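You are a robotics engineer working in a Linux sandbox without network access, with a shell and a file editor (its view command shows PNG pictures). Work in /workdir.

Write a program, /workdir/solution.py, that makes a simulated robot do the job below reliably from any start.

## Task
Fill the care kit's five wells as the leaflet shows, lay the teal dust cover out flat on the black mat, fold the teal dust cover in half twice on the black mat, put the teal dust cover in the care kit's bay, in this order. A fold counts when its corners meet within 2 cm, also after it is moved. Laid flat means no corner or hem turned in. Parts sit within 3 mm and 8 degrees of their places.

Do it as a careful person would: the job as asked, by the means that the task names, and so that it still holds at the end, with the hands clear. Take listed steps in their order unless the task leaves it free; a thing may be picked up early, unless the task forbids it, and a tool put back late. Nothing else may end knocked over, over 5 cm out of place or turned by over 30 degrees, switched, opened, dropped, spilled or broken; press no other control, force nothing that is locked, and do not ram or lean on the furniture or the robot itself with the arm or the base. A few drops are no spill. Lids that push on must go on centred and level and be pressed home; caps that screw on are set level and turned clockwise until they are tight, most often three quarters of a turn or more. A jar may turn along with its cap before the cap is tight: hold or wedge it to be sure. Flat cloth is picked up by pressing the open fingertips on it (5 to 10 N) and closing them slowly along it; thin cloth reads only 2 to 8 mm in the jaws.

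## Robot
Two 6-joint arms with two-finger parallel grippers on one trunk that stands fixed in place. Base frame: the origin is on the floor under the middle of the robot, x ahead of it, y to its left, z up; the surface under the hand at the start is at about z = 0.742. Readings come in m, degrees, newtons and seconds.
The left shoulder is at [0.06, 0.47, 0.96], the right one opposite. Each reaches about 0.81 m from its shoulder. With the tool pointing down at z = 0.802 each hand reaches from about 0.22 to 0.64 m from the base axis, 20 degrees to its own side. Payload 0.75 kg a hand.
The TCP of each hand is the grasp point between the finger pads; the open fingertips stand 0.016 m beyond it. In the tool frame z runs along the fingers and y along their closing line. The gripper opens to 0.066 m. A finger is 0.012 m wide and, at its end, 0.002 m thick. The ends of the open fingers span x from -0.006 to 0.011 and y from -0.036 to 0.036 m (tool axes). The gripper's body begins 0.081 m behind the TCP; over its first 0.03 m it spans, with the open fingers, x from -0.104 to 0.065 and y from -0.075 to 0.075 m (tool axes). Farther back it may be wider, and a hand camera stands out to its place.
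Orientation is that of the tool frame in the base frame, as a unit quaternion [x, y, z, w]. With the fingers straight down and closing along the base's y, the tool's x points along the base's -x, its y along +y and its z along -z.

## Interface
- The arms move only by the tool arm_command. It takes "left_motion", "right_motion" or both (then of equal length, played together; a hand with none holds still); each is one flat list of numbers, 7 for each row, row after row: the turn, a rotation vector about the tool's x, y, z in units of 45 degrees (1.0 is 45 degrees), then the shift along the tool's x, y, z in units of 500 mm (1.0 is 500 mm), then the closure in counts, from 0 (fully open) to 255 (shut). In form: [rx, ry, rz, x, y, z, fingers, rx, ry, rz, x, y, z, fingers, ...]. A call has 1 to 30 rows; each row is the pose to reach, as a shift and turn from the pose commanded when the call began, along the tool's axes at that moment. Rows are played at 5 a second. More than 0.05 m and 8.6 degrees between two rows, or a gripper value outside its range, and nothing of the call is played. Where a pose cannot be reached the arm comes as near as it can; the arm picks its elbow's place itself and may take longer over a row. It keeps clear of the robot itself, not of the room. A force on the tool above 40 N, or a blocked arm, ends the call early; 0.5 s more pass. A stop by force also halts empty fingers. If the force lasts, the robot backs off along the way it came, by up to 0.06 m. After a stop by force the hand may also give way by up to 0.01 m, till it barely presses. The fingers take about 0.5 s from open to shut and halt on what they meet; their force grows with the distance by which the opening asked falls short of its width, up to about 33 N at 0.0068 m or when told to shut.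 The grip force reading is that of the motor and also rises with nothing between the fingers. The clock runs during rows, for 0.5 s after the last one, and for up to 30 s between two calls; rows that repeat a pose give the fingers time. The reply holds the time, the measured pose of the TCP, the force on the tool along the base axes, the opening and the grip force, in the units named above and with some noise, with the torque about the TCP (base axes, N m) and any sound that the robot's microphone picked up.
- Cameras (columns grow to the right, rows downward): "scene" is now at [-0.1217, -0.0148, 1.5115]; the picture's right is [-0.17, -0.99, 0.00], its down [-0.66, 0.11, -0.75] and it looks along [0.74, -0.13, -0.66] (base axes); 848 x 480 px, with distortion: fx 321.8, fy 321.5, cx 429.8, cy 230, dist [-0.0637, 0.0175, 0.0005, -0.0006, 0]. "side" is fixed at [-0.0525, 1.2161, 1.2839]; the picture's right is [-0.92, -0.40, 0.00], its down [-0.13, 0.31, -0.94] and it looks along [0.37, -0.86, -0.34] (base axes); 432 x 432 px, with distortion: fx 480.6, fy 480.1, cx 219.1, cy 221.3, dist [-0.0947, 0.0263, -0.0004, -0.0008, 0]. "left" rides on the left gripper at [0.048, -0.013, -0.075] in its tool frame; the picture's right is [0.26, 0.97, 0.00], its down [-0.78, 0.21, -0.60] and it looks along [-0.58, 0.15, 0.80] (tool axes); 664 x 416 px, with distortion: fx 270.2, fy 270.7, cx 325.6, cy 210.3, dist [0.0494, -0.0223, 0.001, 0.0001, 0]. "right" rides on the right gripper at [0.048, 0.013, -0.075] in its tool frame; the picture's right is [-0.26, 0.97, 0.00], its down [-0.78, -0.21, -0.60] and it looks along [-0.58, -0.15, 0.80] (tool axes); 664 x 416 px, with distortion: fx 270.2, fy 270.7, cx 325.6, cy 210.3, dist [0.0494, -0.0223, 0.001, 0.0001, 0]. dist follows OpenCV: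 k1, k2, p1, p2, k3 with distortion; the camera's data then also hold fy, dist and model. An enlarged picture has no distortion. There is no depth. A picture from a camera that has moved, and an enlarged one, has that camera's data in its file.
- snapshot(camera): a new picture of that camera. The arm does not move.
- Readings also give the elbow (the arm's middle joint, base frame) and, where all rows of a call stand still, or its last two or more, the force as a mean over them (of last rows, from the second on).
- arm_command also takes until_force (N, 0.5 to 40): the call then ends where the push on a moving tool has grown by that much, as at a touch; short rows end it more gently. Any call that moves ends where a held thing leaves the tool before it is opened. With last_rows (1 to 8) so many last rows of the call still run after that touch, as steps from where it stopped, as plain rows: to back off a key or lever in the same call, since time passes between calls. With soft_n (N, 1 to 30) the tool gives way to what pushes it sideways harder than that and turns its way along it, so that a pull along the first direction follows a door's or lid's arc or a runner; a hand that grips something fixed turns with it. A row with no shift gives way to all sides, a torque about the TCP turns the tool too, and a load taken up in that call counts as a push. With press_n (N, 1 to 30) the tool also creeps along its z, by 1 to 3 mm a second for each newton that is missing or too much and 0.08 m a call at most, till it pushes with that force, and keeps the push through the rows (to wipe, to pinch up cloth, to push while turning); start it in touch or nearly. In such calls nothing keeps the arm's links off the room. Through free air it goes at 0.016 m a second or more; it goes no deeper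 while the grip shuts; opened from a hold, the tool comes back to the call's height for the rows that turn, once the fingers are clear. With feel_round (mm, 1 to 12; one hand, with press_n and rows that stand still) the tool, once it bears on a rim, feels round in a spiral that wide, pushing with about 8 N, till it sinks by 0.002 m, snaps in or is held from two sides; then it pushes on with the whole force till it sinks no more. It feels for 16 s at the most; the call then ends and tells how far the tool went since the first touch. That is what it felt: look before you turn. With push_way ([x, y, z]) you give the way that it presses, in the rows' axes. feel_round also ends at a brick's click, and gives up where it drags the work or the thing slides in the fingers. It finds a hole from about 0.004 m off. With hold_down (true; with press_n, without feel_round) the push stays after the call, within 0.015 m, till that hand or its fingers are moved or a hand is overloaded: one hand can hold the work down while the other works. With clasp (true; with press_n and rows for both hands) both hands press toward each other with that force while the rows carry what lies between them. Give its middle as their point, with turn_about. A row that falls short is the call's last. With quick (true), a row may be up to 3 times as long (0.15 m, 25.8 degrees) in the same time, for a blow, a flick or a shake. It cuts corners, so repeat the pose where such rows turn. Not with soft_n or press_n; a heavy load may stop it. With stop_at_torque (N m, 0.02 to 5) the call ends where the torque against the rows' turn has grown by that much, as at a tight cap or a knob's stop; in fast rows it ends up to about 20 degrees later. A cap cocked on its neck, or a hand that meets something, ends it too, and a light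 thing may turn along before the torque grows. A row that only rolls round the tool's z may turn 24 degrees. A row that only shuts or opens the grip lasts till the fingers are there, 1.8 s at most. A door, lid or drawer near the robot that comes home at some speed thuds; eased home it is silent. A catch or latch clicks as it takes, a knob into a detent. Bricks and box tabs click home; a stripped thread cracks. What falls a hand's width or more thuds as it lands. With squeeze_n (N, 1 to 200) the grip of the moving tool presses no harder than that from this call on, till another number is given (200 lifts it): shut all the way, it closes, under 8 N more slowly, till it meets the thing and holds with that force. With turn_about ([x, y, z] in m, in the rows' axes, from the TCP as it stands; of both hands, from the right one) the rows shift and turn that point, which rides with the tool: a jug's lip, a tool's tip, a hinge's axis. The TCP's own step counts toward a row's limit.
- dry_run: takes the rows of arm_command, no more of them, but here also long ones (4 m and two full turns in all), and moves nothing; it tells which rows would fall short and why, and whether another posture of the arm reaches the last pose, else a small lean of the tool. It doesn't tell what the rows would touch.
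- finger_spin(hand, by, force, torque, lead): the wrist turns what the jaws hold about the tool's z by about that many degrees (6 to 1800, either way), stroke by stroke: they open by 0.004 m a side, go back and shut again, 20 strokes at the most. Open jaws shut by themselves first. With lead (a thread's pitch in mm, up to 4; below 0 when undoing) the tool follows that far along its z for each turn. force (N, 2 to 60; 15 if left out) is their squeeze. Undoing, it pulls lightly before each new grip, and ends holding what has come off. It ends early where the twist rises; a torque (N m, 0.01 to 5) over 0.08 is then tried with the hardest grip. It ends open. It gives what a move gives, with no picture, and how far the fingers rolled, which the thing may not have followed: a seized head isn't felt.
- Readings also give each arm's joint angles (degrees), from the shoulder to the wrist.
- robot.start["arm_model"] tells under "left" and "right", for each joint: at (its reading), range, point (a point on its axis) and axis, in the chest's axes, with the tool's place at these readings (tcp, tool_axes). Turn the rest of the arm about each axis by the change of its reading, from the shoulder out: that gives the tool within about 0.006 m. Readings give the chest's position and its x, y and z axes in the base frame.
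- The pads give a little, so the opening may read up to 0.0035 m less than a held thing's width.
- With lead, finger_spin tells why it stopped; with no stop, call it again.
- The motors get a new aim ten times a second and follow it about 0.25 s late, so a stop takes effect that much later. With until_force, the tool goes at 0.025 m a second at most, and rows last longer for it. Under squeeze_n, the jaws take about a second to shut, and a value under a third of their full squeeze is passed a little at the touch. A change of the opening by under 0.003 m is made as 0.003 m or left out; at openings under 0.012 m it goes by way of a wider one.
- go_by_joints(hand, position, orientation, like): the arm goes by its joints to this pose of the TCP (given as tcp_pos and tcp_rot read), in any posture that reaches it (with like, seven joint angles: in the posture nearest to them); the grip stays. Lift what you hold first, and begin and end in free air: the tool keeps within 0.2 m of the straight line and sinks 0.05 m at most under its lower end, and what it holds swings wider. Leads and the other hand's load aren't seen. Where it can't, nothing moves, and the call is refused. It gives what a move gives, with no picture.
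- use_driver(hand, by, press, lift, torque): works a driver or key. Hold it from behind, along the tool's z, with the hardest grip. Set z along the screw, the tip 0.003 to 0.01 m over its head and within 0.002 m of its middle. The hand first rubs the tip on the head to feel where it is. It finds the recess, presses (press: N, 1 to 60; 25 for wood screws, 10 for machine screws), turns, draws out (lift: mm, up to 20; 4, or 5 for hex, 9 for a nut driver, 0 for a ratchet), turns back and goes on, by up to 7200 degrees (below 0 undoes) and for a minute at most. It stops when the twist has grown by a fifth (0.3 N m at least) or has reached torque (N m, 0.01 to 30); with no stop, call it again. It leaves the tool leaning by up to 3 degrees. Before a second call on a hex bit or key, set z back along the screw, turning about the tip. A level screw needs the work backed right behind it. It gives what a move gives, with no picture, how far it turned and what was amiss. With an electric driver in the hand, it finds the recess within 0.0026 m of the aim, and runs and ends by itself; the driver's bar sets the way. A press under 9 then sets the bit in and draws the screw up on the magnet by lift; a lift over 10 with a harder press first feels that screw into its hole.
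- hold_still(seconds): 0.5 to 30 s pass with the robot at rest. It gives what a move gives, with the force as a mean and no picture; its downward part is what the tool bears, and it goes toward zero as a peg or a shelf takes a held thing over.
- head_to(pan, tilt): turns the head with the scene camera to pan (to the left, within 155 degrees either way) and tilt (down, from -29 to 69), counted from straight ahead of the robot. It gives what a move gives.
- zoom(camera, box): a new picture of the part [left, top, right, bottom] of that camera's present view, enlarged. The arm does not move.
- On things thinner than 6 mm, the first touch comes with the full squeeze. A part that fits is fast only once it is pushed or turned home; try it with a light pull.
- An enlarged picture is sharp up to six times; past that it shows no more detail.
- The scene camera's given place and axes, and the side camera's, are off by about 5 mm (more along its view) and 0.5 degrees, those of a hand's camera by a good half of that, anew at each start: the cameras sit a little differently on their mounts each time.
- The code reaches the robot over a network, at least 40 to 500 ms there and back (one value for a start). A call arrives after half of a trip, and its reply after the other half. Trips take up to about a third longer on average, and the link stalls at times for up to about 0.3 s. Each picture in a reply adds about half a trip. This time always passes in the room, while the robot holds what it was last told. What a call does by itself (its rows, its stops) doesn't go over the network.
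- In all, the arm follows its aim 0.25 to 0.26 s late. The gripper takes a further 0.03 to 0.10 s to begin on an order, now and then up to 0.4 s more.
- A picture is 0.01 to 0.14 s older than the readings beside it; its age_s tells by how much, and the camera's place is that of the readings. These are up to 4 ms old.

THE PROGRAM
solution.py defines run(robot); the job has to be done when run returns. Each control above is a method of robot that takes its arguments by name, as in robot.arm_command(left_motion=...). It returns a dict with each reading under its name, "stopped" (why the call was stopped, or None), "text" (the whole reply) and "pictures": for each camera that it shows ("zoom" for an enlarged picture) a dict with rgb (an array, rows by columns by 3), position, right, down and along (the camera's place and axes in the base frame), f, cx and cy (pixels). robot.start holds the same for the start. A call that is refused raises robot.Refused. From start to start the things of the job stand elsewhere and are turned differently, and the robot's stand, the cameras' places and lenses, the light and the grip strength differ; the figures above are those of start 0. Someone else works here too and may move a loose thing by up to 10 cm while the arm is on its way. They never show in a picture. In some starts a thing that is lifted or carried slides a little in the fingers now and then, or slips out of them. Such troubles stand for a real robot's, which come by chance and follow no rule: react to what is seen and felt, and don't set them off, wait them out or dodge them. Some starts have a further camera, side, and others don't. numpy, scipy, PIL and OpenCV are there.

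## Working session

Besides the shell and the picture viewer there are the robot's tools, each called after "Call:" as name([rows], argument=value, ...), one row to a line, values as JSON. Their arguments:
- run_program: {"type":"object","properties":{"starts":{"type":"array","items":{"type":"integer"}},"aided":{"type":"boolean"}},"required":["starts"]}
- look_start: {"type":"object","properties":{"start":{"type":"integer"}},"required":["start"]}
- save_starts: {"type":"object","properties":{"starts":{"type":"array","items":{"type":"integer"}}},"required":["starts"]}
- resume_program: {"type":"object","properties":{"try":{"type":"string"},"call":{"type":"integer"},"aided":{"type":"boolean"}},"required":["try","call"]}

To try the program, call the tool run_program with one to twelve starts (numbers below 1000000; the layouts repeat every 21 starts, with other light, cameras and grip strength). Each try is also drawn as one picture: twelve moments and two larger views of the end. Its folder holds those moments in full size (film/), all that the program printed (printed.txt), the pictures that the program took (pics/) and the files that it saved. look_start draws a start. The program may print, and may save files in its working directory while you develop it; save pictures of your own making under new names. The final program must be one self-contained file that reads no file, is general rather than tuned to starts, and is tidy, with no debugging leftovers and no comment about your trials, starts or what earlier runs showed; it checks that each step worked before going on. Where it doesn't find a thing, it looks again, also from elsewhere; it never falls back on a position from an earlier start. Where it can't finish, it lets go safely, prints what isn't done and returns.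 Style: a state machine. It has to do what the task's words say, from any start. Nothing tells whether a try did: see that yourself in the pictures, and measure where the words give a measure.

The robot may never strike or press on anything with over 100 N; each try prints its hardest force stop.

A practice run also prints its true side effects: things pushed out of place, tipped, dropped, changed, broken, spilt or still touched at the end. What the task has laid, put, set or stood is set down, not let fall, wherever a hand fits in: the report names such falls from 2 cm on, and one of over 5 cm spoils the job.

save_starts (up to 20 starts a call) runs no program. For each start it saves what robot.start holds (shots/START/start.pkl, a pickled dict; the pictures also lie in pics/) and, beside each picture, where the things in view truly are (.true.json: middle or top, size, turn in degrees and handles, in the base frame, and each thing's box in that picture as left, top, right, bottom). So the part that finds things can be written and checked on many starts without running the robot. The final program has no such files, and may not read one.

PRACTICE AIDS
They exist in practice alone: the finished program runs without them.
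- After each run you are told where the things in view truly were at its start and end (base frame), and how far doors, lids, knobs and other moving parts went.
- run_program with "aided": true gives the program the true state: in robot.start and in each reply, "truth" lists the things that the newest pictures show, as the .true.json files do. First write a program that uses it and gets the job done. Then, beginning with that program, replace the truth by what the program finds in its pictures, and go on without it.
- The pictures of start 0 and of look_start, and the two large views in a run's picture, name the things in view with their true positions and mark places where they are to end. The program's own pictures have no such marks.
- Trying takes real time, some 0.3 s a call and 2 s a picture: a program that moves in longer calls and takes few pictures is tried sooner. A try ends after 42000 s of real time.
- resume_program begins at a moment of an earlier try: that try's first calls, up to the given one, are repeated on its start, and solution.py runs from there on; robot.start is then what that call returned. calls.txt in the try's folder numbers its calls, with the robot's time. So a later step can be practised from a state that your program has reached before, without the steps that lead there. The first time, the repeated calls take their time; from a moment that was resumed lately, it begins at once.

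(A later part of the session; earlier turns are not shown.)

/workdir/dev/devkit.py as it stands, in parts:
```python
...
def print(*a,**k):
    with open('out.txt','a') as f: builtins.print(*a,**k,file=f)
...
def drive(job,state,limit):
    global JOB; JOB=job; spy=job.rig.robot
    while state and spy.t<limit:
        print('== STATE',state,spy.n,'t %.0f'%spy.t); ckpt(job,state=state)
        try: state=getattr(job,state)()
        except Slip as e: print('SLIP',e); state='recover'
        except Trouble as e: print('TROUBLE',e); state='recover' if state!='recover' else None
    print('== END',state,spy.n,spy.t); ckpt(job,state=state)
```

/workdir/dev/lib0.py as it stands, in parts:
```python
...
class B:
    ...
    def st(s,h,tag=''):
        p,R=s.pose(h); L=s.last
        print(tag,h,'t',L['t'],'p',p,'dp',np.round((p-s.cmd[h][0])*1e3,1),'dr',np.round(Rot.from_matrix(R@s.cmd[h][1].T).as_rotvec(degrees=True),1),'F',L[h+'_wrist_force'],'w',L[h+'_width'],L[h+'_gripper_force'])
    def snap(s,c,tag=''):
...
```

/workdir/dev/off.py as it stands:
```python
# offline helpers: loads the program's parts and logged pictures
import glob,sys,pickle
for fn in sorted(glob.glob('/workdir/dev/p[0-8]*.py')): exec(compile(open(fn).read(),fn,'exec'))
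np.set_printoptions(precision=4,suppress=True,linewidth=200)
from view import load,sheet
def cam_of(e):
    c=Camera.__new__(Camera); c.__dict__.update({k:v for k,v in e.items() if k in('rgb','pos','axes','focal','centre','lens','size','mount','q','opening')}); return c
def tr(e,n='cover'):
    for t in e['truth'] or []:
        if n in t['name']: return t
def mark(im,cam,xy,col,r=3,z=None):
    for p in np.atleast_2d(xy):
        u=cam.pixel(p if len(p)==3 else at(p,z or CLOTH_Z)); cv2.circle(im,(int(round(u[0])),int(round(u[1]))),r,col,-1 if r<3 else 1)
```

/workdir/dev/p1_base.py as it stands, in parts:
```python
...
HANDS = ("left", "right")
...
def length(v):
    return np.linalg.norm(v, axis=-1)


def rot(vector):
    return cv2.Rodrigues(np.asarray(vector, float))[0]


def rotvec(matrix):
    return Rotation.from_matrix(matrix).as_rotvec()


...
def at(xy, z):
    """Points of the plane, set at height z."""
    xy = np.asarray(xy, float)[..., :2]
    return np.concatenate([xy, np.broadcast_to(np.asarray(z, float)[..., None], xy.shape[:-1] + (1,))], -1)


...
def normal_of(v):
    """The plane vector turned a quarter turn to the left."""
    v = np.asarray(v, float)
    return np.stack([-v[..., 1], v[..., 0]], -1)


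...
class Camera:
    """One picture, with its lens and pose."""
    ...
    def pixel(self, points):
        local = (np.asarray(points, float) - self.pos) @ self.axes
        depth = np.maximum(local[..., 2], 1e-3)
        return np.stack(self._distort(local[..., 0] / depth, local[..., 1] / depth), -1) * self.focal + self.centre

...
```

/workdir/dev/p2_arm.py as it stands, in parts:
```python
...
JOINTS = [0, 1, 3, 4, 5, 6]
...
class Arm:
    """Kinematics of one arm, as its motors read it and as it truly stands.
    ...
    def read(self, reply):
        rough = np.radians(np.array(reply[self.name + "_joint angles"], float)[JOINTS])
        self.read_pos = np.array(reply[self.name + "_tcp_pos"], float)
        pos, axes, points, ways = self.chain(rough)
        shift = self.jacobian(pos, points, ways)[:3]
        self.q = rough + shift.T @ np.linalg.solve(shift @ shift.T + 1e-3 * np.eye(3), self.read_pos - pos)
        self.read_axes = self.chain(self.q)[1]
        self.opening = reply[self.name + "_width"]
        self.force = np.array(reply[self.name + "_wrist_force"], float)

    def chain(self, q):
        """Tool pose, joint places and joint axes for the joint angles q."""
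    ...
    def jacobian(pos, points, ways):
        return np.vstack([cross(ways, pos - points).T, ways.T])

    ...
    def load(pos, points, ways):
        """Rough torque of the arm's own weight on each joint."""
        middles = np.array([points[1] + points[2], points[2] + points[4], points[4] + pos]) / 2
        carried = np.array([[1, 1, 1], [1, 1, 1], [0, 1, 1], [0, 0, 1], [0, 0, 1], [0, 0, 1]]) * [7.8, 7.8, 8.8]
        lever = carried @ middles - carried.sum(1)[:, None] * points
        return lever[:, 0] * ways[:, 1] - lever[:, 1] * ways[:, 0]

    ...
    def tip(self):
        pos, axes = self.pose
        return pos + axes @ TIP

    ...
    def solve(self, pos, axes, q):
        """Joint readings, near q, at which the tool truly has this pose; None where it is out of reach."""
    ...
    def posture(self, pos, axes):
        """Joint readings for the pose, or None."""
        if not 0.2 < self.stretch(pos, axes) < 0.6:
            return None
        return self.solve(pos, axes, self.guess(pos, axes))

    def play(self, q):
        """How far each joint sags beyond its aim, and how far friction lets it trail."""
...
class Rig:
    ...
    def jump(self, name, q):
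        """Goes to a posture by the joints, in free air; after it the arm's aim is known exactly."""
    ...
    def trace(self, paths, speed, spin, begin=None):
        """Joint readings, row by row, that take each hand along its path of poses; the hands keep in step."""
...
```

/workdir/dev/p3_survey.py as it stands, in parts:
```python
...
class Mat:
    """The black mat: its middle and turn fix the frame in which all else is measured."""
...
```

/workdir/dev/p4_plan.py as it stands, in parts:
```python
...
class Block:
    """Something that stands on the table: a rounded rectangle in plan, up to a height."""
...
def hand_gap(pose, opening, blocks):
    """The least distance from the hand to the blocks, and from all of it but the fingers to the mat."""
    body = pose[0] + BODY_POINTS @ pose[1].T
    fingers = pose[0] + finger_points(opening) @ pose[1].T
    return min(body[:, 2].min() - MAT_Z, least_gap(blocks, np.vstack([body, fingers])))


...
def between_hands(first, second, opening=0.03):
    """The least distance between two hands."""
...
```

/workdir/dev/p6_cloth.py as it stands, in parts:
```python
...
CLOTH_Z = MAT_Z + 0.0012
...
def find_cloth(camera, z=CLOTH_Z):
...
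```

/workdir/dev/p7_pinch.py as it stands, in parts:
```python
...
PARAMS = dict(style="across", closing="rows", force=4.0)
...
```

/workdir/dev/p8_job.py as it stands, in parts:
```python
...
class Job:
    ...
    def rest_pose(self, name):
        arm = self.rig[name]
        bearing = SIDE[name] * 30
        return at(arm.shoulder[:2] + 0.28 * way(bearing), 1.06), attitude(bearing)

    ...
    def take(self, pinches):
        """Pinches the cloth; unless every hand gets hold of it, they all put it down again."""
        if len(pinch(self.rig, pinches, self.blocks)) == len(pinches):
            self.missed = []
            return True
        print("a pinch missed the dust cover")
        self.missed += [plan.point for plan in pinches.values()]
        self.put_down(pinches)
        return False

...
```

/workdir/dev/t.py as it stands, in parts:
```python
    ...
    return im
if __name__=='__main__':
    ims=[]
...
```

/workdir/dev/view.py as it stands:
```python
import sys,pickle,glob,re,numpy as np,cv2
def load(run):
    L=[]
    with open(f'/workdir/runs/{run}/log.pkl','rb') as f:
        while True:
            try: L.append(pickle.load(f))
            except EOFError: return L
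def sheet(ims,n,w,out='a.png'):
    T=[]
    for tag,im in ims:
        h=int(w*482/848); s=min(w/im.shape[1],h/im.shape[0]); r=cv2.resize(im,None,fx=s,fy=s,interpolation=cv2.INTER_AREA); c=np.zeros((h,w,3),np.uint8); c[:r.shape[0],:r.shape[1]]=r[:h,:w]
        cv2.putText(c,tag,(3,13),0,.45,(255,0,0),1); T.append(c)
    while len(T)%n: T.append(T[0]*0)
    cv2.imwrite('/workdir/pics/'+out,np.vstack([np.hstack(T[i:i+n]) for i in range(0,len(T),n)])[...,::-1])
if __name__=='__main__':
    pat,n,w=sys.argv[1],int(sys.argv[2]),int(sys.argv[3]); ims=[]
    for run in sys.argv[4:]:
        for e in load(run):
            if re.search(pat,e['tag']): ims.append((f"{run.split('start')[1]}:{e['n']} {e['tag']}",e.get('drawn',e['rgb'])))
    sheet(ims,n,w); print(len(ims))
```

```bash
cd /workdir/dev; cat > mock.py <<'E'
# kinematic stand-in for the robot, to catch errors and reach problems offline
from off import *
import traceback
def hook(*a): pass
import off; off.hook=hook
class Mock:
    class Refused(Exception): pass
    def __init__(s,n):
        s.start=pickle.load(open(f'/workdir/shots/{n}/start.pkl','rb')); s.A={h:Arm(h,s.start) for h in HANDS}; s.t=0; s.n=0
        s.q={h:s.A[h].q.copy() for h in HANDS}; s.aim={h:s.q[h].copy() for h in HANDS}; s.w={h:.066 for h in HANDS}; s.held=.002; s.trace=[]
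        for a in s.A.values(): a.fit=np.zeros(20)
    def reply(s):
        r=dict(stopped=None,t=s.t); s.n+=1
        for h in HANDS:
            r[h+'_joint angles']=np.insert(np.degrees(s.q[h]),2,0); r[h+'_tcp_pos']=s.A[h].chain(s.q[h])[0]; r[h+'_width']=s.w[h]; r[h+'_wrist_force']=[0,0,0]; r[h+'_gripper_force']=0
        return r
    def step(s,h,aim):
        s.aim[h]=aim; sag,trail=s.A[h].play(aim); s.q[h]=np.clip(s.q[h],aim+sag-trail,aim+sag+trail)
    def ik(s,h,pos,R,q):
        a=s.A[h]; q=q.copy()
        for _ in range(30):
            p,ax,pts,ways=a.chain(q); e=np.r_[pos-p,rotvec(R@ax.T)]
            if abs(e).max()<1e-7: return q
            q+=np.linalg.solve(a.jacobian(p,pts,ways).T@a.jacobian(p,pts,ways)+1e-9*np.eye(6),a.jacobian(p,pts,ways).T@e)
        raise RuntimeError('ik')
    def arm_command(s,left_motion=None,right_motion=None,**k):
        M={h:np.reshape(m,(-1,7)) for h,m in(('left',left_motion),('right',right_motion)) if m is not None}
        base={h:s.A[h].chain(s.aim[h])[:2] for h in M}; n=len(next(iter(M.values()))); assert n<=30 and all(len(m)==n for m in M.values())
        for i in range(n):
            for h,m in M.items():
                p,R=base[h]; P=p+R@m[i,3:6]*.5; Q=R@rot(np.radians(m[i,:3]*45)); p0,R0=s.A[h].chain(s.aim[h])[:2]
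                assert length(P-p0)<=.05 and np.degrees(length(rotvec(R0.T@Q)))<=8.6 and 0<=m[i,6]<=255
                s.step(h,s.ik(h,P,Q,s.aim[h])); s.w[h]=max(.066*(1-m[i,6]/255),s.held)
            s.trace.append({h:s.q[h].copy() for h in HANDS})
        s.t+=.2*n+.8; return s.reply()
    def go_by_joints(s,hand,position,orientation,like):
        s.step(hand,np.radians(np.array(like)[JOINTS])); s.t+=2; return s.reply()
    def hold_still(s,seconds): s.t+=seconds; return s.reply()
def top_camera(poly,c):
    f=900; cam=Camera(dict(rgb=np.zeros((482,848,3),np.uint8),position=[.48,c,1.75],right=[0,-1,0],down=[-1,0,0],along=[0,0,-1],f=f,cx=424,cy=241))
    im=np.full((482,848,3),70,np.uint8); cv2.fillPoly(im,[np.round(cam.pixel(at(poly,CLOTH_Z))).astype(np.int32)],(60,170,170)); cam.rgb=im; return cam
def rect(x0,x1,y0,y1): return np.array([[x0,y0],[x1,y0],[x1,y1],[x0,y1]])
def make(n,c):
    m=Mock(n); job=Job(m); rig=job.rig
    for h in HANDS: rig[h].fit=np.zeros(20); rig.jump(h,rig[h].posture(*job.rest_pose(h)))
    job.mat=Mat([.48,c],0); cc=job.mat.centre; job.bay=cc+[.035,-.395]
    job.blocks=[Block(cc+[0,-.395],.774,half=(.188,.12)),Block(cc+[-.148,-.39],.842,.02,half=(0,.07)),Block(cc+[.33,0.03],.85,half=(.1,.25)),Block(cc+[.37,0.03],1.01,half=(.08,.25))]
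    return m,job
if __name__=='__main__':
  for style in ('across','perp'):
   off.PARAMS.update(style=style,closing='rows' if style=='across' else 'shift')
   for c in (.12,.07,-.08,-.18):
    m,job=make(0,c); y=c-.015*np.sign(c)+.005; S={}
    def see(tag):
        if tag=='inspect': S['k']=S.get('k',0)+1
        k=S['k']
        if tag=='inspect' and k==1: P=np.array([[.35,c+.03],[.35,c-.03],[.5,c-.07],[.6,c],[.45,c+.04]])
        elif tag=='inspect' and k==2: P=np.array([[.58,c+.26],[.35,c+.1],[.4,c+.02],[.35,c-.08],[.58,c-.22]]); P=np.array([[.58,c+.26],[.35,c-.085],[.58,c-.22]]) if style=='across' else np.array([[.58,c+.26],[.35,c+.125],[.58,c-.22]])
        elif tag=='inspect': P=rect(.305,.605,y-.21,y+.21)
        elif tag[:4]=='tail':
            d=job.direction; S['t']=S.get('t',0)+1
            if tag=='tail': S['tail']=job.rig[job.holder].tip[:2]-d*(.33 if S['t']==1 else .44)
            t=S['tail']; P=np.array([t,t+d*.1+normal_of(d)*.07,t+d*.25,t+d*.1-normal_of(d)*.07])
        elif tag=='fold1': P=rect(.305,.455,y-.21,y+.21)
        else: P=rect(.305,.455,*sorted([y,y-.21*np.sign(c)]))
        job.cloth=find_cloth(top_camera(P,c)); return job.cloth
    job.see_cloth=see; state='inspect'; seq=[]
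    try:
        while state:
            k0=len(m.trace); s0=state; state=getattr(job,state)()
            g=min([hand_gap(m.A[h].chain(r[h])[:2],.03,job.blocks[1:]) for r in m.trace[k0::3] for h in HANDS]+[1]); b=min([between_hands(*[m.A[h].chain(r[h])[:2] for h in HANDS]) for r in m.trace[k0::3]]+[1])
            seq.append('%s(%.0f g%.0f b%.0f)'%(s0,m.t,g*1e3,b*1e3))
    except Exception: traceback.print_exc(limit=-4)
    print(style,c,*seq)
E
python3 mock.py 2>&1 | grep -v '^flat\|^hems\|^tail\|^the dust'
```

```text
across 0.12 inspect(4 g1000 b1000) pick_up(14 g74 b100) trail(25 g146 b100) take_tail(44 g73 b100) trail(54 g139 b100) take_tail(65 g73 b100) lay_diagonal(78 g1 b150) inspect(94 g29 b100) lay_flat(108 g26 b188) inspect(114 g67 b100) fold_once(138 g3 b100) fold_twice(164 g51 b100) stow(196 g12 b100)
across 0.07 inspect(4 g1000 b1000) pick_up(15 g74 b100) trail(25 g142 b100) take_tail(44 g62 b100) trail(55 g138 b100) take_tail(66 g73 b100) lay_diagonal(78 g1 b135) inspect(94 g47 b100) lay_flat(108 g1 b115) inspect(113 g46 b100) fold_once(137 g3 b100) fold_twice(164 g48 b100) stow(196 g13 b100)
across -0.08 inspect(4 g1000 b1000) pick_up(15 g37 b100) trail(26 g112 b100) take_tail(45 g72 b100) trail(55 g141 b100) take_tail(66 g73 b100) lay_diagonal(78 g1 b134) inspect(94 g47 b100) lay_flat(108 g1 b128) inspect(113 g33 b100) fold_once(137 g3 b100) fold_twice(164 g43 b100) stow(198 g18 b100)
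across -0.18 inspect(4 g1000 b1000) pick_up(14 g35 b100) trail(24 g83 b100) take_tail(45 g73 b100) trail(56 g136 b100) take_tail(67 g62 b100) lay_diagonal(79 g1 b166) inspect(98 g18 b100) lay_flat(112 g0 b133) inspect(119 g27 b100) fold_once(144 g4 b100) fold_twice(168 g43 b100) stow(200 g61 b100)
perp 0.12 inspect(4 g1000 b1000) pick_up(16 g74 b100) trail(26 g146 b100) take_tail(48 g73 b100) trail(58 g139 b100) take_tail(72 g73 b100) lay_diagonal(84 g1 b150) inspect(102 g37 b100) lay_flat(115 g36 b144) inspect(121 g69 b100) fold_once(149 g16 b100) fold_twice(176 g54 b100) stow(210 g12 b100)
perp 0.07 inspect(4 g1000 b1000) pick_up(16 g74 b100) trail(27 g142 b100) take_tail(48 g62 b100) trail(59 g138 b100) take_tail(72 g73 b100) lay_diagonal(84 g1 b135) inspect(102 g47 b100) lay_flat(115 g32 b139) inspect(123 g61 b100) fold_once(150 g24 b100) fold_twice(179 g57 b100) stow(213 g13 b100)
perp -0.08 inspect(4 g1000 b1000) pick_up(17 g37 b100) trail(28 g112 b100) take_tail(49 g72 b100) trail(60 g141 b100) take_tail(73 g73 b100) lay_diagonal(85 g1 b134) inspect(102 g47 b100) lay_flat(116 g1 b128) inspect(124 g46 b100) fold_once(151 g36 b100) fold_twice(179 g43 b100) stow(216 g18 b100)
perp -0.18 inspect(4 g1000 b1000) pick_up(16 g35 b100) trail(26 g83 b100) take_tail(49 g73 b100) trail(60 g136 b100) take_tail(74 g62 b100) lay_diagonal(86 g1 b166) inspect(104 g47 b100) lay_flat(118 g15 b213) inspect(127 g65 b100) fold_once(154 g18 b100) fold_twice(180 g43 b100) stow(214 g61 b100)
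```

Call:
run_program(starts=[0,1,2,3,5,6,9,12], aided=true)

```text
start 0: the program ran to its end; ended at 435 s after 203 calls; force stops 0; side effects: kit cover is still touched; picture: runs/012_start0/film.png
truly, at the start (base frame, m): small grease tub middle [0.309, 0.429, 0.764], turned 64.0 degrees; oil dropper bottle middle [0.455, 0.404, 0.789], turned -153.0 degrees; spare tap tube middle [0.472, 0.466, 0.784], turned -106.0 degrees; push grease gun middle [0.605, 0.455, 0.789], turned 47.0 degrees; fuse vial middle [0.557, 0.459, 0.768], turned -100.0 degrees; teal dust cover middle [0.506, 0.051, 0.767], its own corners [[0.529, 0.1, 0.743], [0.612, 0.043, 0.744], [0.464, 0.088, 0.779], [0.361, 0.024, 0.743]], 18% lying open; black mat top [0.48, 0.12, 0.742], turned -90.0 degrees; care kit's bay top [0.515, -0.275, 0.744], turned -90.0 degrees; care kit case middle [0.482, -0.275, 0.757], turned -90.0 degrees
truly, at the end (base frame, m): small grease tub middle [0.309, 0.429, 0.764], turned 64.0 degrees; oil dropper bottle middle [0.455, 0.404, 0.789], turned -153.0 degrees; spare tap tube middle [0.472, 0.466, 0.784], turned -106.0 degrees; push grease gun middle [0.605, 0.455, 0.789], turned 47.0 degrees; fuse vial middle [0.557, 0.459, 0.768], turned -100.0 degrees; teal dust cover middle [0.474, 0.164, 0.792], its own corners [[0.397, 0.154, 0.746], [0.431, -0.08, 0.743], [0.456, 0.245, 0.752], [0.513, 0.372, 0.952]], 42% lying open; black mat top [0.48, 0.12, 0.742], turned -90.0 degrees; care kit's bay top [0.515, -0.275, 0.744], turned -90.0 degrees; care kit leaflet middle [0.797, 0.247, 0.873], turned -87.0 degrees

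start 1: the program ran to its end; ended at 316 s after 129 calls; force stops 0; side effects: none; picture: runs/012_start1/film.png
truly, at the start (base frame, m): small grease tub middle [0.551, 0.331, 0.765], turned -171.0 degrees; oil dropper bottle middle [0.507, 0.396, 0.789], turned 150.0 degrees; spare tap tube middle [0.313, 0.494, 0.784], turned -66.0 degrees; push grease gun middle [0.388, 0.386, 0.789], turned -175.0 degrees; fuse vial middle [0.573, 0.502, 0.768], turned -5.0 degrees; teal dust cover middle [0.497, 0.06, 0.762], its own corners [[0.512, 0.115, 0.743], [0.608, 0.097, 0.743], [0.414, 0.062, 0.754], [0.345, 0.026, 0.743]], 21% lying open; black mat top [0.48, 0.07, 0.742], turned -90.0 degrees; care kit's bay top [0.515, -0.325, 0.744], turned -90.0 degrees; care kit case middle [0.482, -0.325, 0.757], turned -90.0 degrees
truly, at the end (base frame, m): small grease tub middle [0.641, 0.361, 0.764], turned 161.0 degrees; oil dropper bottle middle [0.507, 0.396, 0.789], turned 150.0 degrees; spare tap tube middle [0.313, 0.494, 0.784], turned -66.0 degrees; push grease gun middle [0.388, 0.386, 0.789], turned -175.0 degrees; fuse vial middle [0.573, 0.502, 0.768], turned -5.0 degrees; teal dust cover middle [0.473, -0.253, 0.759], its own corners [[0.307, -0.138, 0.745], [0.269, -0.186, 0.744], [0.611, -0.385, 0.769], [0.614, -0.366, 0.754]], 36% lying open; black mat top [0.48, 0.07, 0.742], turned -90.0 degrees; care kit's bay top [0.515, -0.325, 0.744], turned -90.0 degrees; care kit case middle [0.482, -0.325, 0.757], turned -90.0 degrees

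start 2: the program ran to its end; ended at 435 s after 182 calls; force stops 0; side effects: none; picture: runs/012_start2/film.png
truly, at the start (base frame, m): small grease tub middle [0.314, 0.096, 0.764], turned -86.0 degrees; oil dropper bottle middle [0.376, 0.255, 0.789], turned -178.0 degrees; spare tap tube middle [0.378, 0.164, 0.784], turned -102.0 degrees; push grease gun middle [0.469, 0.33, 0.789], turned 18.0 degrees; fuse vial middle [0.549, 0.128, 0.768], turned 152.0 degrees; teal dust cover middle [0.489, -0.123, 0.767], its own corners [[0.524, -0.077, 0.743], [0.592, -0.155, 0.743], [0.504, -0.099, 0.806], [0.324, -0.089, 0.743]], 21% lying open; black mat top [0.48, -0.18, 0.742], turned -90.0 degrees; care kit's bay top [0.515, -0.575, 0.744], turned -90.0 degrees; care kit case middle [0.482, -0.575, 0.757], turned -90.0 degrees; care kit leaflet middle [0.801, -0.129, 0.873], turned -92.0 degrees
truly, at the end (base frame, m): small grease tub middle [0.314, 0.096, 0.764], turned -86.0 degrees; oil dropper bottle middle [0.376, 0.255, 0.789], turned -178.0 degrees; spare tap tube middle [0.378, 0.164, 0.784], turned -102.0 degrees; push grease gun middle [0.469, 0.33, 0.789], turned 18.0 degrees; fuse vial middle [0.549, 0.128, 0.768], turned 150.0 degrees; teal dust cover middle [0.461, -0.157, 0.744], its own corners [[0.335, -0.385, 0.743], [0.638, -0.346, 0.743], [0.603, 0.064, 0.743], [0.294, 0.043, 0.761]], 96% lying open; black mat top [0.48, -0.18, 0.742], turned -90.0 degrees; care kit's bay top [0.515, -0.575, 0.744], turned -90.0 degrees; care kit case middle [0.482, -0.575, 0.757], turned -90.0 degrees

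start 3: the program ran to its end; ended at 276 s after 126 calls; force stops 0; side effects: none; picture: runs/012_start3/film.png
truly, at the start (base frame, m): small grease tub middle [0.44, 0.466, 0.764], turned 74.0 degrees; oil dropper bottle middle [0.327, 0.223, 0.789], turned 61.0 degrees; spare tap tube middle [0.359, 0.294, 0.784], turned -77.0 degrees; push grease gun middle [0.532, 0.251, 0.789], turned 36.0 degrees; fuse vial middle [0.407, 0.275, 0.768], turned -98.0 degrees; teal dust cover middle [0.46, -0.152, 0.767], its own corners [[0.502, -0.112, 0.743], [0.579, -0.156, 0.743], [0.43, -0.1, 0.767], [0.304, -0.143, 0.743]], 20% lying open; black mat top [0.48, -0.08, 0.742], turned -90.0 degrees; care kit's bay top [0.515, -0.475, 0.744], turned -90.0 degrees
truly, at the end (base frame, m): small grease tub middle [0.44, 0.466, 0.764], turned 74.0 degrees; oil dropper bottle middle [0.327, 0.223, 0.789], turned 61.0 degrees; spare tap tube middle [0.359, 0.294, 0.784], turned -77.0 degrees; push grease gun middle [0.532, 0.251, 0.789], turned 36.0 degrees; fuse vial middle [0.407, 0.275, 0.768], turned -98.0 degrees; teal dust cover middle [0.473, -0.349, 0.752], its own corners [[0.328, -0.225, 0.747], [0.37, -0.133, 0.743], [0.506, -0.449, 0.745], [0.592, -0.48, 0.746]], 48% lying open; black mat top [0.48, -0.08, 0.742], turned -90.0 degrees; care kit's bay top [0.515, -0.475, 0.744], turned -90.0 degrees; care kit case middle [0.482, -0.475, 0.757], turned -90.0 degrees

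start 5: the program ran to its end; ended at 429 s after 192 calls; force stops 0; side effects: kit cover is still touched; picture: runs/012_start5/film.png
truly, at the start (base frame, m): small grease tub middle [0.421, 0.277, 0.764], turned -158.0 degrees; oil dropper bottle middle [0.341, 0.247, 0.789], turned -169.0 degrees; spare tap tube middle [0.401, 0.357, 0.784], turned -85.0 degrees; push grease gun middle [0.429, 0.191, 0.789], turned 27.0 degrees; fuse vial middle [0.29, 0.202, 0.768], turned -23.0 degrees; teal dust cover middle [0.522, -0.07, 0.766], its own corners [[0.559, -0.017, 0.743], [0.627, -0.089, 0.743], [0.496, -0.043, 0.797], [0.359, -0.088, 0.743]], 21% lying open; black mat top [0.48, -0.08, 0.742], turned -90.0 degrees; care kit's bay top [0.515, -0.475, 0.744], turned -90.0 degrees; care kit case middle [0.482, -0.475, 0.757], turned -90.0 degrees
truly, at the end (base frame, m): small grease tub middle [0.421, 0.277, 0.764], turned -158.0 degrees; oil dropper bottle middle [0.341, 0.247, 0.789], turned -169.0 degrees; spare tap tube middle [0.401, 0.357, 0.784], turned -85.0 degrees; push grease gun middle [0.429, 0.191, 0.789], turned 27.0 degrees; fuse vial middle [0.29, 0.202, 0.768], turned -23.0 degrees; teal dust cover middle [0.474, -0.234, 0.805], its own corners [[0.424, -0.048, 0.77], [0.424, -0.208, 0.743], [0.522, -0.304, 0.949], [0.442, -0.217, 0.763]], 28% lying open; black mat top [0.48, -0.08, 0.742], turned -90.0 degrees; care kit's bay top [0.515, -0.475, 0.744], turned -90.0 degrees; care kit case middle [0.482, -0.475, 0.757], turned -90.0 degrees; care kit leaflet middle [0.817, -0.07, 0.873], turned -93.0 degrees

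start 6: the program ran to its end; ended at 255 s after 102 calls; force stops 0; side effects: none; picture: runs/012_start6/film.png
truly, at the start (base frame, m): small grease tub middle [0.476, 0.448, 0.764], turned -158.0 degrees; oil dropper bottle middle [0.375, 0.445, 0.789], turned -63.0 degrees; spare tap tube middle [0.349, 0.532, 0.784], turned -112.0 degrees; push grease gun middle [0.523, 0.556, 0.789], turned 86.0 degrees; fuse vial middle [0.319, 0.467, 0.768], turned -177.0 degrees; teal dust cover middle [0.497, 0.111, 0.766], its own corners [[0.535, 0.154, 0.743], [0.608, 0.08, 0.745], [0.532, 0.127, 0.809], [0.351, 0.154, 0.743]], 18% lying open; black mat top [0.48, 0.12, 0.742], turned -90.0 degrees; care kit's bay top [0.515, -0.275, 0.744], turned -90.0 degrees; care kit case middle [0.482, -0.275, 0.757], turned -90.0 degrees
truly, at the end (base frame, m): small grease tub middle [0.476, 0.448, 0.764], turned -158.0 degrees; oil dropper bottle middle [0.375, 0.445, 0.789], turned -63.0 degrees; spare tap tube middle [0.349, 0.532, 0.784], turned -112.0 degrees; push grease gun middle [0.523, 0.556, 0.789], turned 86.0 degrees; fuse vial middle [0.319, 0.467, 0.768], turned -177.0 degrees; teal dust cover middle [0.487, -0.205, 0.757], its own corners [[0.614, -0.331, 0.745], [0.646, -0.316, 0.779], [0.31, -0.1, 0.751], [0.297, -0.139, 0.741]], 39% lying open; black mat top [0.48, 0.12, 0.742], turned -90.0 degrees; care kit's bay top [0.515, -0.275, 0.744], turned -90.0 degrees

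start 9: the program ran to its end; ended at 238 s after 100 calls; force stops 0; side effects: none; picture: runs/012_start9/film.png
truly, at the start (base frame, m): small grease tub middle [0.562, 0.521, 0.764], turned -133.0 degrees; oil dropper bottle middle [0.638, 0.433, 0.789], turned -114.0 degrees; spare tap tube middle [0.364, 0.471, 0.784], turned -114.0 degrees; push grease gun middle [0.297, 0.509, 0.789], turned -42.0 degrees; fuse vial middle [0.58, 0.452, 0.768], turned -174.0 degrees; teal dust cover middle [0.523, 0.168, 0.766], its own corners [[0.565, 0.214, 0.743], [0.634, 0.138, 0.743], [0.53, 0.21, 0.81], [0.359, 0.206, 0.743]], 21% lying open; black mat top [0.48, 0.12, 0.742], turned -90.0 degrees; care kit's bay top [0.515, -0.275, 0.744], turned -90.0 degrees; care kit case middle [0.482, -0.275, 0.757], turned -90.0 degrees
truly, at the end (base frame, m): small grease tub middle [0.562, 0.521, 0.764], turned -133.0 degrees; oil dropper bottle middle [0.638, 0.433, 0.789], turned -114.0 degrees; spare tap tube middle [0.364, 0.471, 0.784], turned -114.0 degrees; push grease gun middle [0.297, 0.509, 0.789], turned -42.0 degrees; fuse vial middle [0.58, 0.452, 0.768], turned -174.0 degrees; teal dust cover middle [0.375, -0.011, 0.75], its own corners [[0.317, -0.105, 0.743], [0.288, -0.078, 0.743], [0.295, -0.131, 0.75], [0.357, -0.12, 0.76]], 27% lying open; black mat top [0.48, 0.12, 0.742], turned -90.0 degrees; care kit's bay top [0.515, -0.275, 0.744], turned -90.0 degrees

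start 12: the program ran to its end; ended at 446 s after 168 calls; force stops 0; side effects: none; picture: runs/012_start12/film.png
truly, at the start (base frame, m): small grease tub middle [0.497, 0.286, 0.764], turned -96.0 degrees; oil dropper bottle middle [0.426, 0.233, 0.789], turned -78.0 degrees; spare tap tube middle [0.369, 0.347, 0.784], turned -106.0 degrees; push grease gun middle [0.641, 0.233, 0.789], turned -95.0 degrees; fuse vial middle [0.444, 0.296, 0.768], turned 12.0 degrees; teal dust cover middle [0.49, -0.142, 0.766], its own corners [[0.509, -0.081, 0.743], [0.598, -0.139, 0.743], [0.477, -0.097, 0.805], [0.331, -0.162, 0.743]], 20% lying open; black mat top [0.48, -0.08, 0.742], turned -90.0 degrees; care kit's bay top [0.515, -0.475, 0.744], turned -90.0 degrees; care kit case middle [0.482, -0.475, 0.757], turned -90.0 degrees
truly, at the end (base frame, m): small grease tub middle [0.497, 0.286, 0.764], turned -96.0 degrees; oil dropper bottle middle [0.426, 0.233, 0.789], turned -78.0 degrees; spare tap tube middle [0.369, 0.347, 0.784], turned -106.0 degrees; push grease gun middle [0.641, 0.233, 0.789], turned -95.0 degrees; fuse vial middle [0.444, 0.296, 0.768], turned 12.0 degrees; teal dust cover middle [0.477, -0.028, 0.744], its own corners [[0.654, 0.145, 0.767], [0.359, 0.205, 0.741], [0.297, -0.222, 0.743], [0.608, -0.258, 0.752]], 96% lying open; black mat top [0.48, -0.08, 0.742], turned -90.0 degrees; care kit's bay top [0.515, -0.475, 0.744], turned -90.0 degrees; care kit leaflet middle [0.801, -0.114, 0.873], turned -88.0 degrees; care kit case middle [0.482, -0.475, 0.757], turned -90.0 degrees
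```

```bash
cd /workdir; for d in runs/012_*; do echo $d $(head -1 $d/out.txt); grep -h '== STATE\|missed\|SLIP\|TROUBLE\|== END\|Error' $d/out.txt | sed 's/== STATE //; s/a pinch missed the dust cover/MISS/' | awk '{printf "%s(%s) ",$1,$2}'; echo; tail -1 $d/out.txt; done
```

```text
runs/012_start0 {'style': 'perp', 'closing': 'rows', 'force': 4.0}
inspect(7) pick_up(8) MISS() inspect(16) pick_up(18) MISS() inspect(26) pick_up(28) trail(34) SLIP(the) recover(35) inspect(37) pick_up(41) MISS() inspect(49) pick_up(51) trail(57) take_tail(60) trail(72) take_tail(75) lay_diagonal(82) inspect(87) MISS() inspect(101) MISS() inspect(119) MISS() inspect(137) MISS() inspect(154) pick_up(156) trail(162) take_tail(165) trail(177) take_tail(180) lay_diagonal(187) inspect(192) pick_up(194) trail(200) ==(END) 
3234.321177482605
runs/012_start1 {'style': 'across', 'closing': 'shift', 'force': 4.0}
inspect(7) pick_up(8) MISS() inspect(17) pick_up(21) trail(27) take_tail(30) trail(42) take_tail(45) lay_diagonal(65) inspect(70) lay_flat(80) inspect(86) fold_once(88) fold_twice(103) stow(116) ==(END) 
2279.6740684509277
runs/012_start12 {'style': 'perp', 'closing': 'shift', 'force': 4.0}
inspect(7) pick_up(8) trail(14) SLIP(the) recover(15) inspect(17) pick_up(21) trail(27) take_tail(30) trail(42) take_tail(45) trail(57) take_tail(60) trail(72) take_tail(75) trail(87) take_tail(90) trail(102) take_tail(105) trail(117) take_tail(120) trail(133) take_tail(136) lay_diagonal(144) inspect(149) lay_flat(162) ==(END) 
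3442.5346007347107
runs/012_start2 {'style': 'perp', 'closing': 'rows', 'force': 4.0}
inspect(7) pick_up(8) MISS() inspect(17) pick_up(21) trail(27) take_tail(30) lay_diagonal(37) inspect(42) lay_flat(53) SLIP(the) recover(57) trail(62) take_tail(66) lay_diagonal(73) inspect(78) lay_flat(90) inspect(96) fold_once(99) MISS() inspect(110) MISS() inspect(125) fold_once(131) MISS() inspect(143) fold_once(149) MISS() inspect(161) fold_once(167) MISS() inspect(179) ==(END) 
2886.5867009162903
runs/012_start3 {'style': 'perp', 'closing': 'shift', 'force': 4.0}
inspect(7) pick_up(8) trail(14) take_tail(17) trail(29) take_tail(32) lay_diagonal(39) inspect(44) lay_flat(55) inspect(61) fold_once(67) MISS() inspect(79) fold_once(82) fold_twice(97) stow(110) ==(END) 
1859.2145538330078
runs/012_start5 {'style': 'across', 'closing': 'shift', 'force': 4.0}
inspect(7) pick_up(8) trail(14) take_tail(17) trail(29) take_tail(32) trail(44) take_tail(47) trail(59) take_tail(62) trail(74) take_tail(77) MISS() trail(104) take_tail(107) trail(119) take_tail(122) MISS() trail(144) take_tail(147) trail(159) take_tail(162) trail(174) take_tail(177) trail(189) ==(END) 
3382.382169485092
runs/012_start6 {'style': 'across', 'closing': 'rows', 'force': 4.0}
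inspect(7) pick_up(8) trail(14) take_tail(17) trail(29) take_tail(32) lay_diagonal(39) inspect(44) lay_flat(54) inspect(60) fold_once(62) fold_twice(77) stow(89) ==(END) 
1720.193642616272
runs/012_start9 {'style': 'across', 'closing': 'rows', 'force': 4.0}
inspect(7) pick_up(8) MISS() inspect(17) pick_up(21) trail(27) take_tail(30) lay_diagonal(50) inspect(55) lay_flat(65) inspect(71) fold_once(73) fold_twice(88) stow(100) ==(END) 
1563.6982731819153
```

```bash
cd /workdir; ls dev; ls runs | tail -20; wc -l dev/p*.py dev/devkit.py
```

```text
004_start0.pkl
004_start3.pkl
a1.py
a2.py
a3.py
a4.py
a5.py
a6.py
a7.py
cache
devkit.py
drawc.py
edge0.py
exp1.py
exp2.py
exp3.py
exp4.py
exp5.py
exp6.py
kin0.py
lib0.py
mk.sh
mock.py
off.py
p1_base.py
p2_arm.py
p3_survey.py
p4_plan.py
p6_cloth.py
p7_pinch.py
p8_job.py
t.py
view.py
vis0.py
006_start1
006_start12
006_start2
006_start3
006_start5
006_start6
006_start9
007_start6
008_start6
009_start6
010_start6
011_start6
012_start0
012_start1
012_start12
012_start2
012_start3
012_start5
012_start6
012_start9
  166 dev/p1_base.py
  310 dev/p2_arm.py
  181 dev/p3_survey.py
  114 dev/p4_plan.py
  135 dev/p6_cloth.py
  111 dev/p7_pinch.py
  310 dev/p8_job.py
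  116 dev/devkit.py
 1443 total
```

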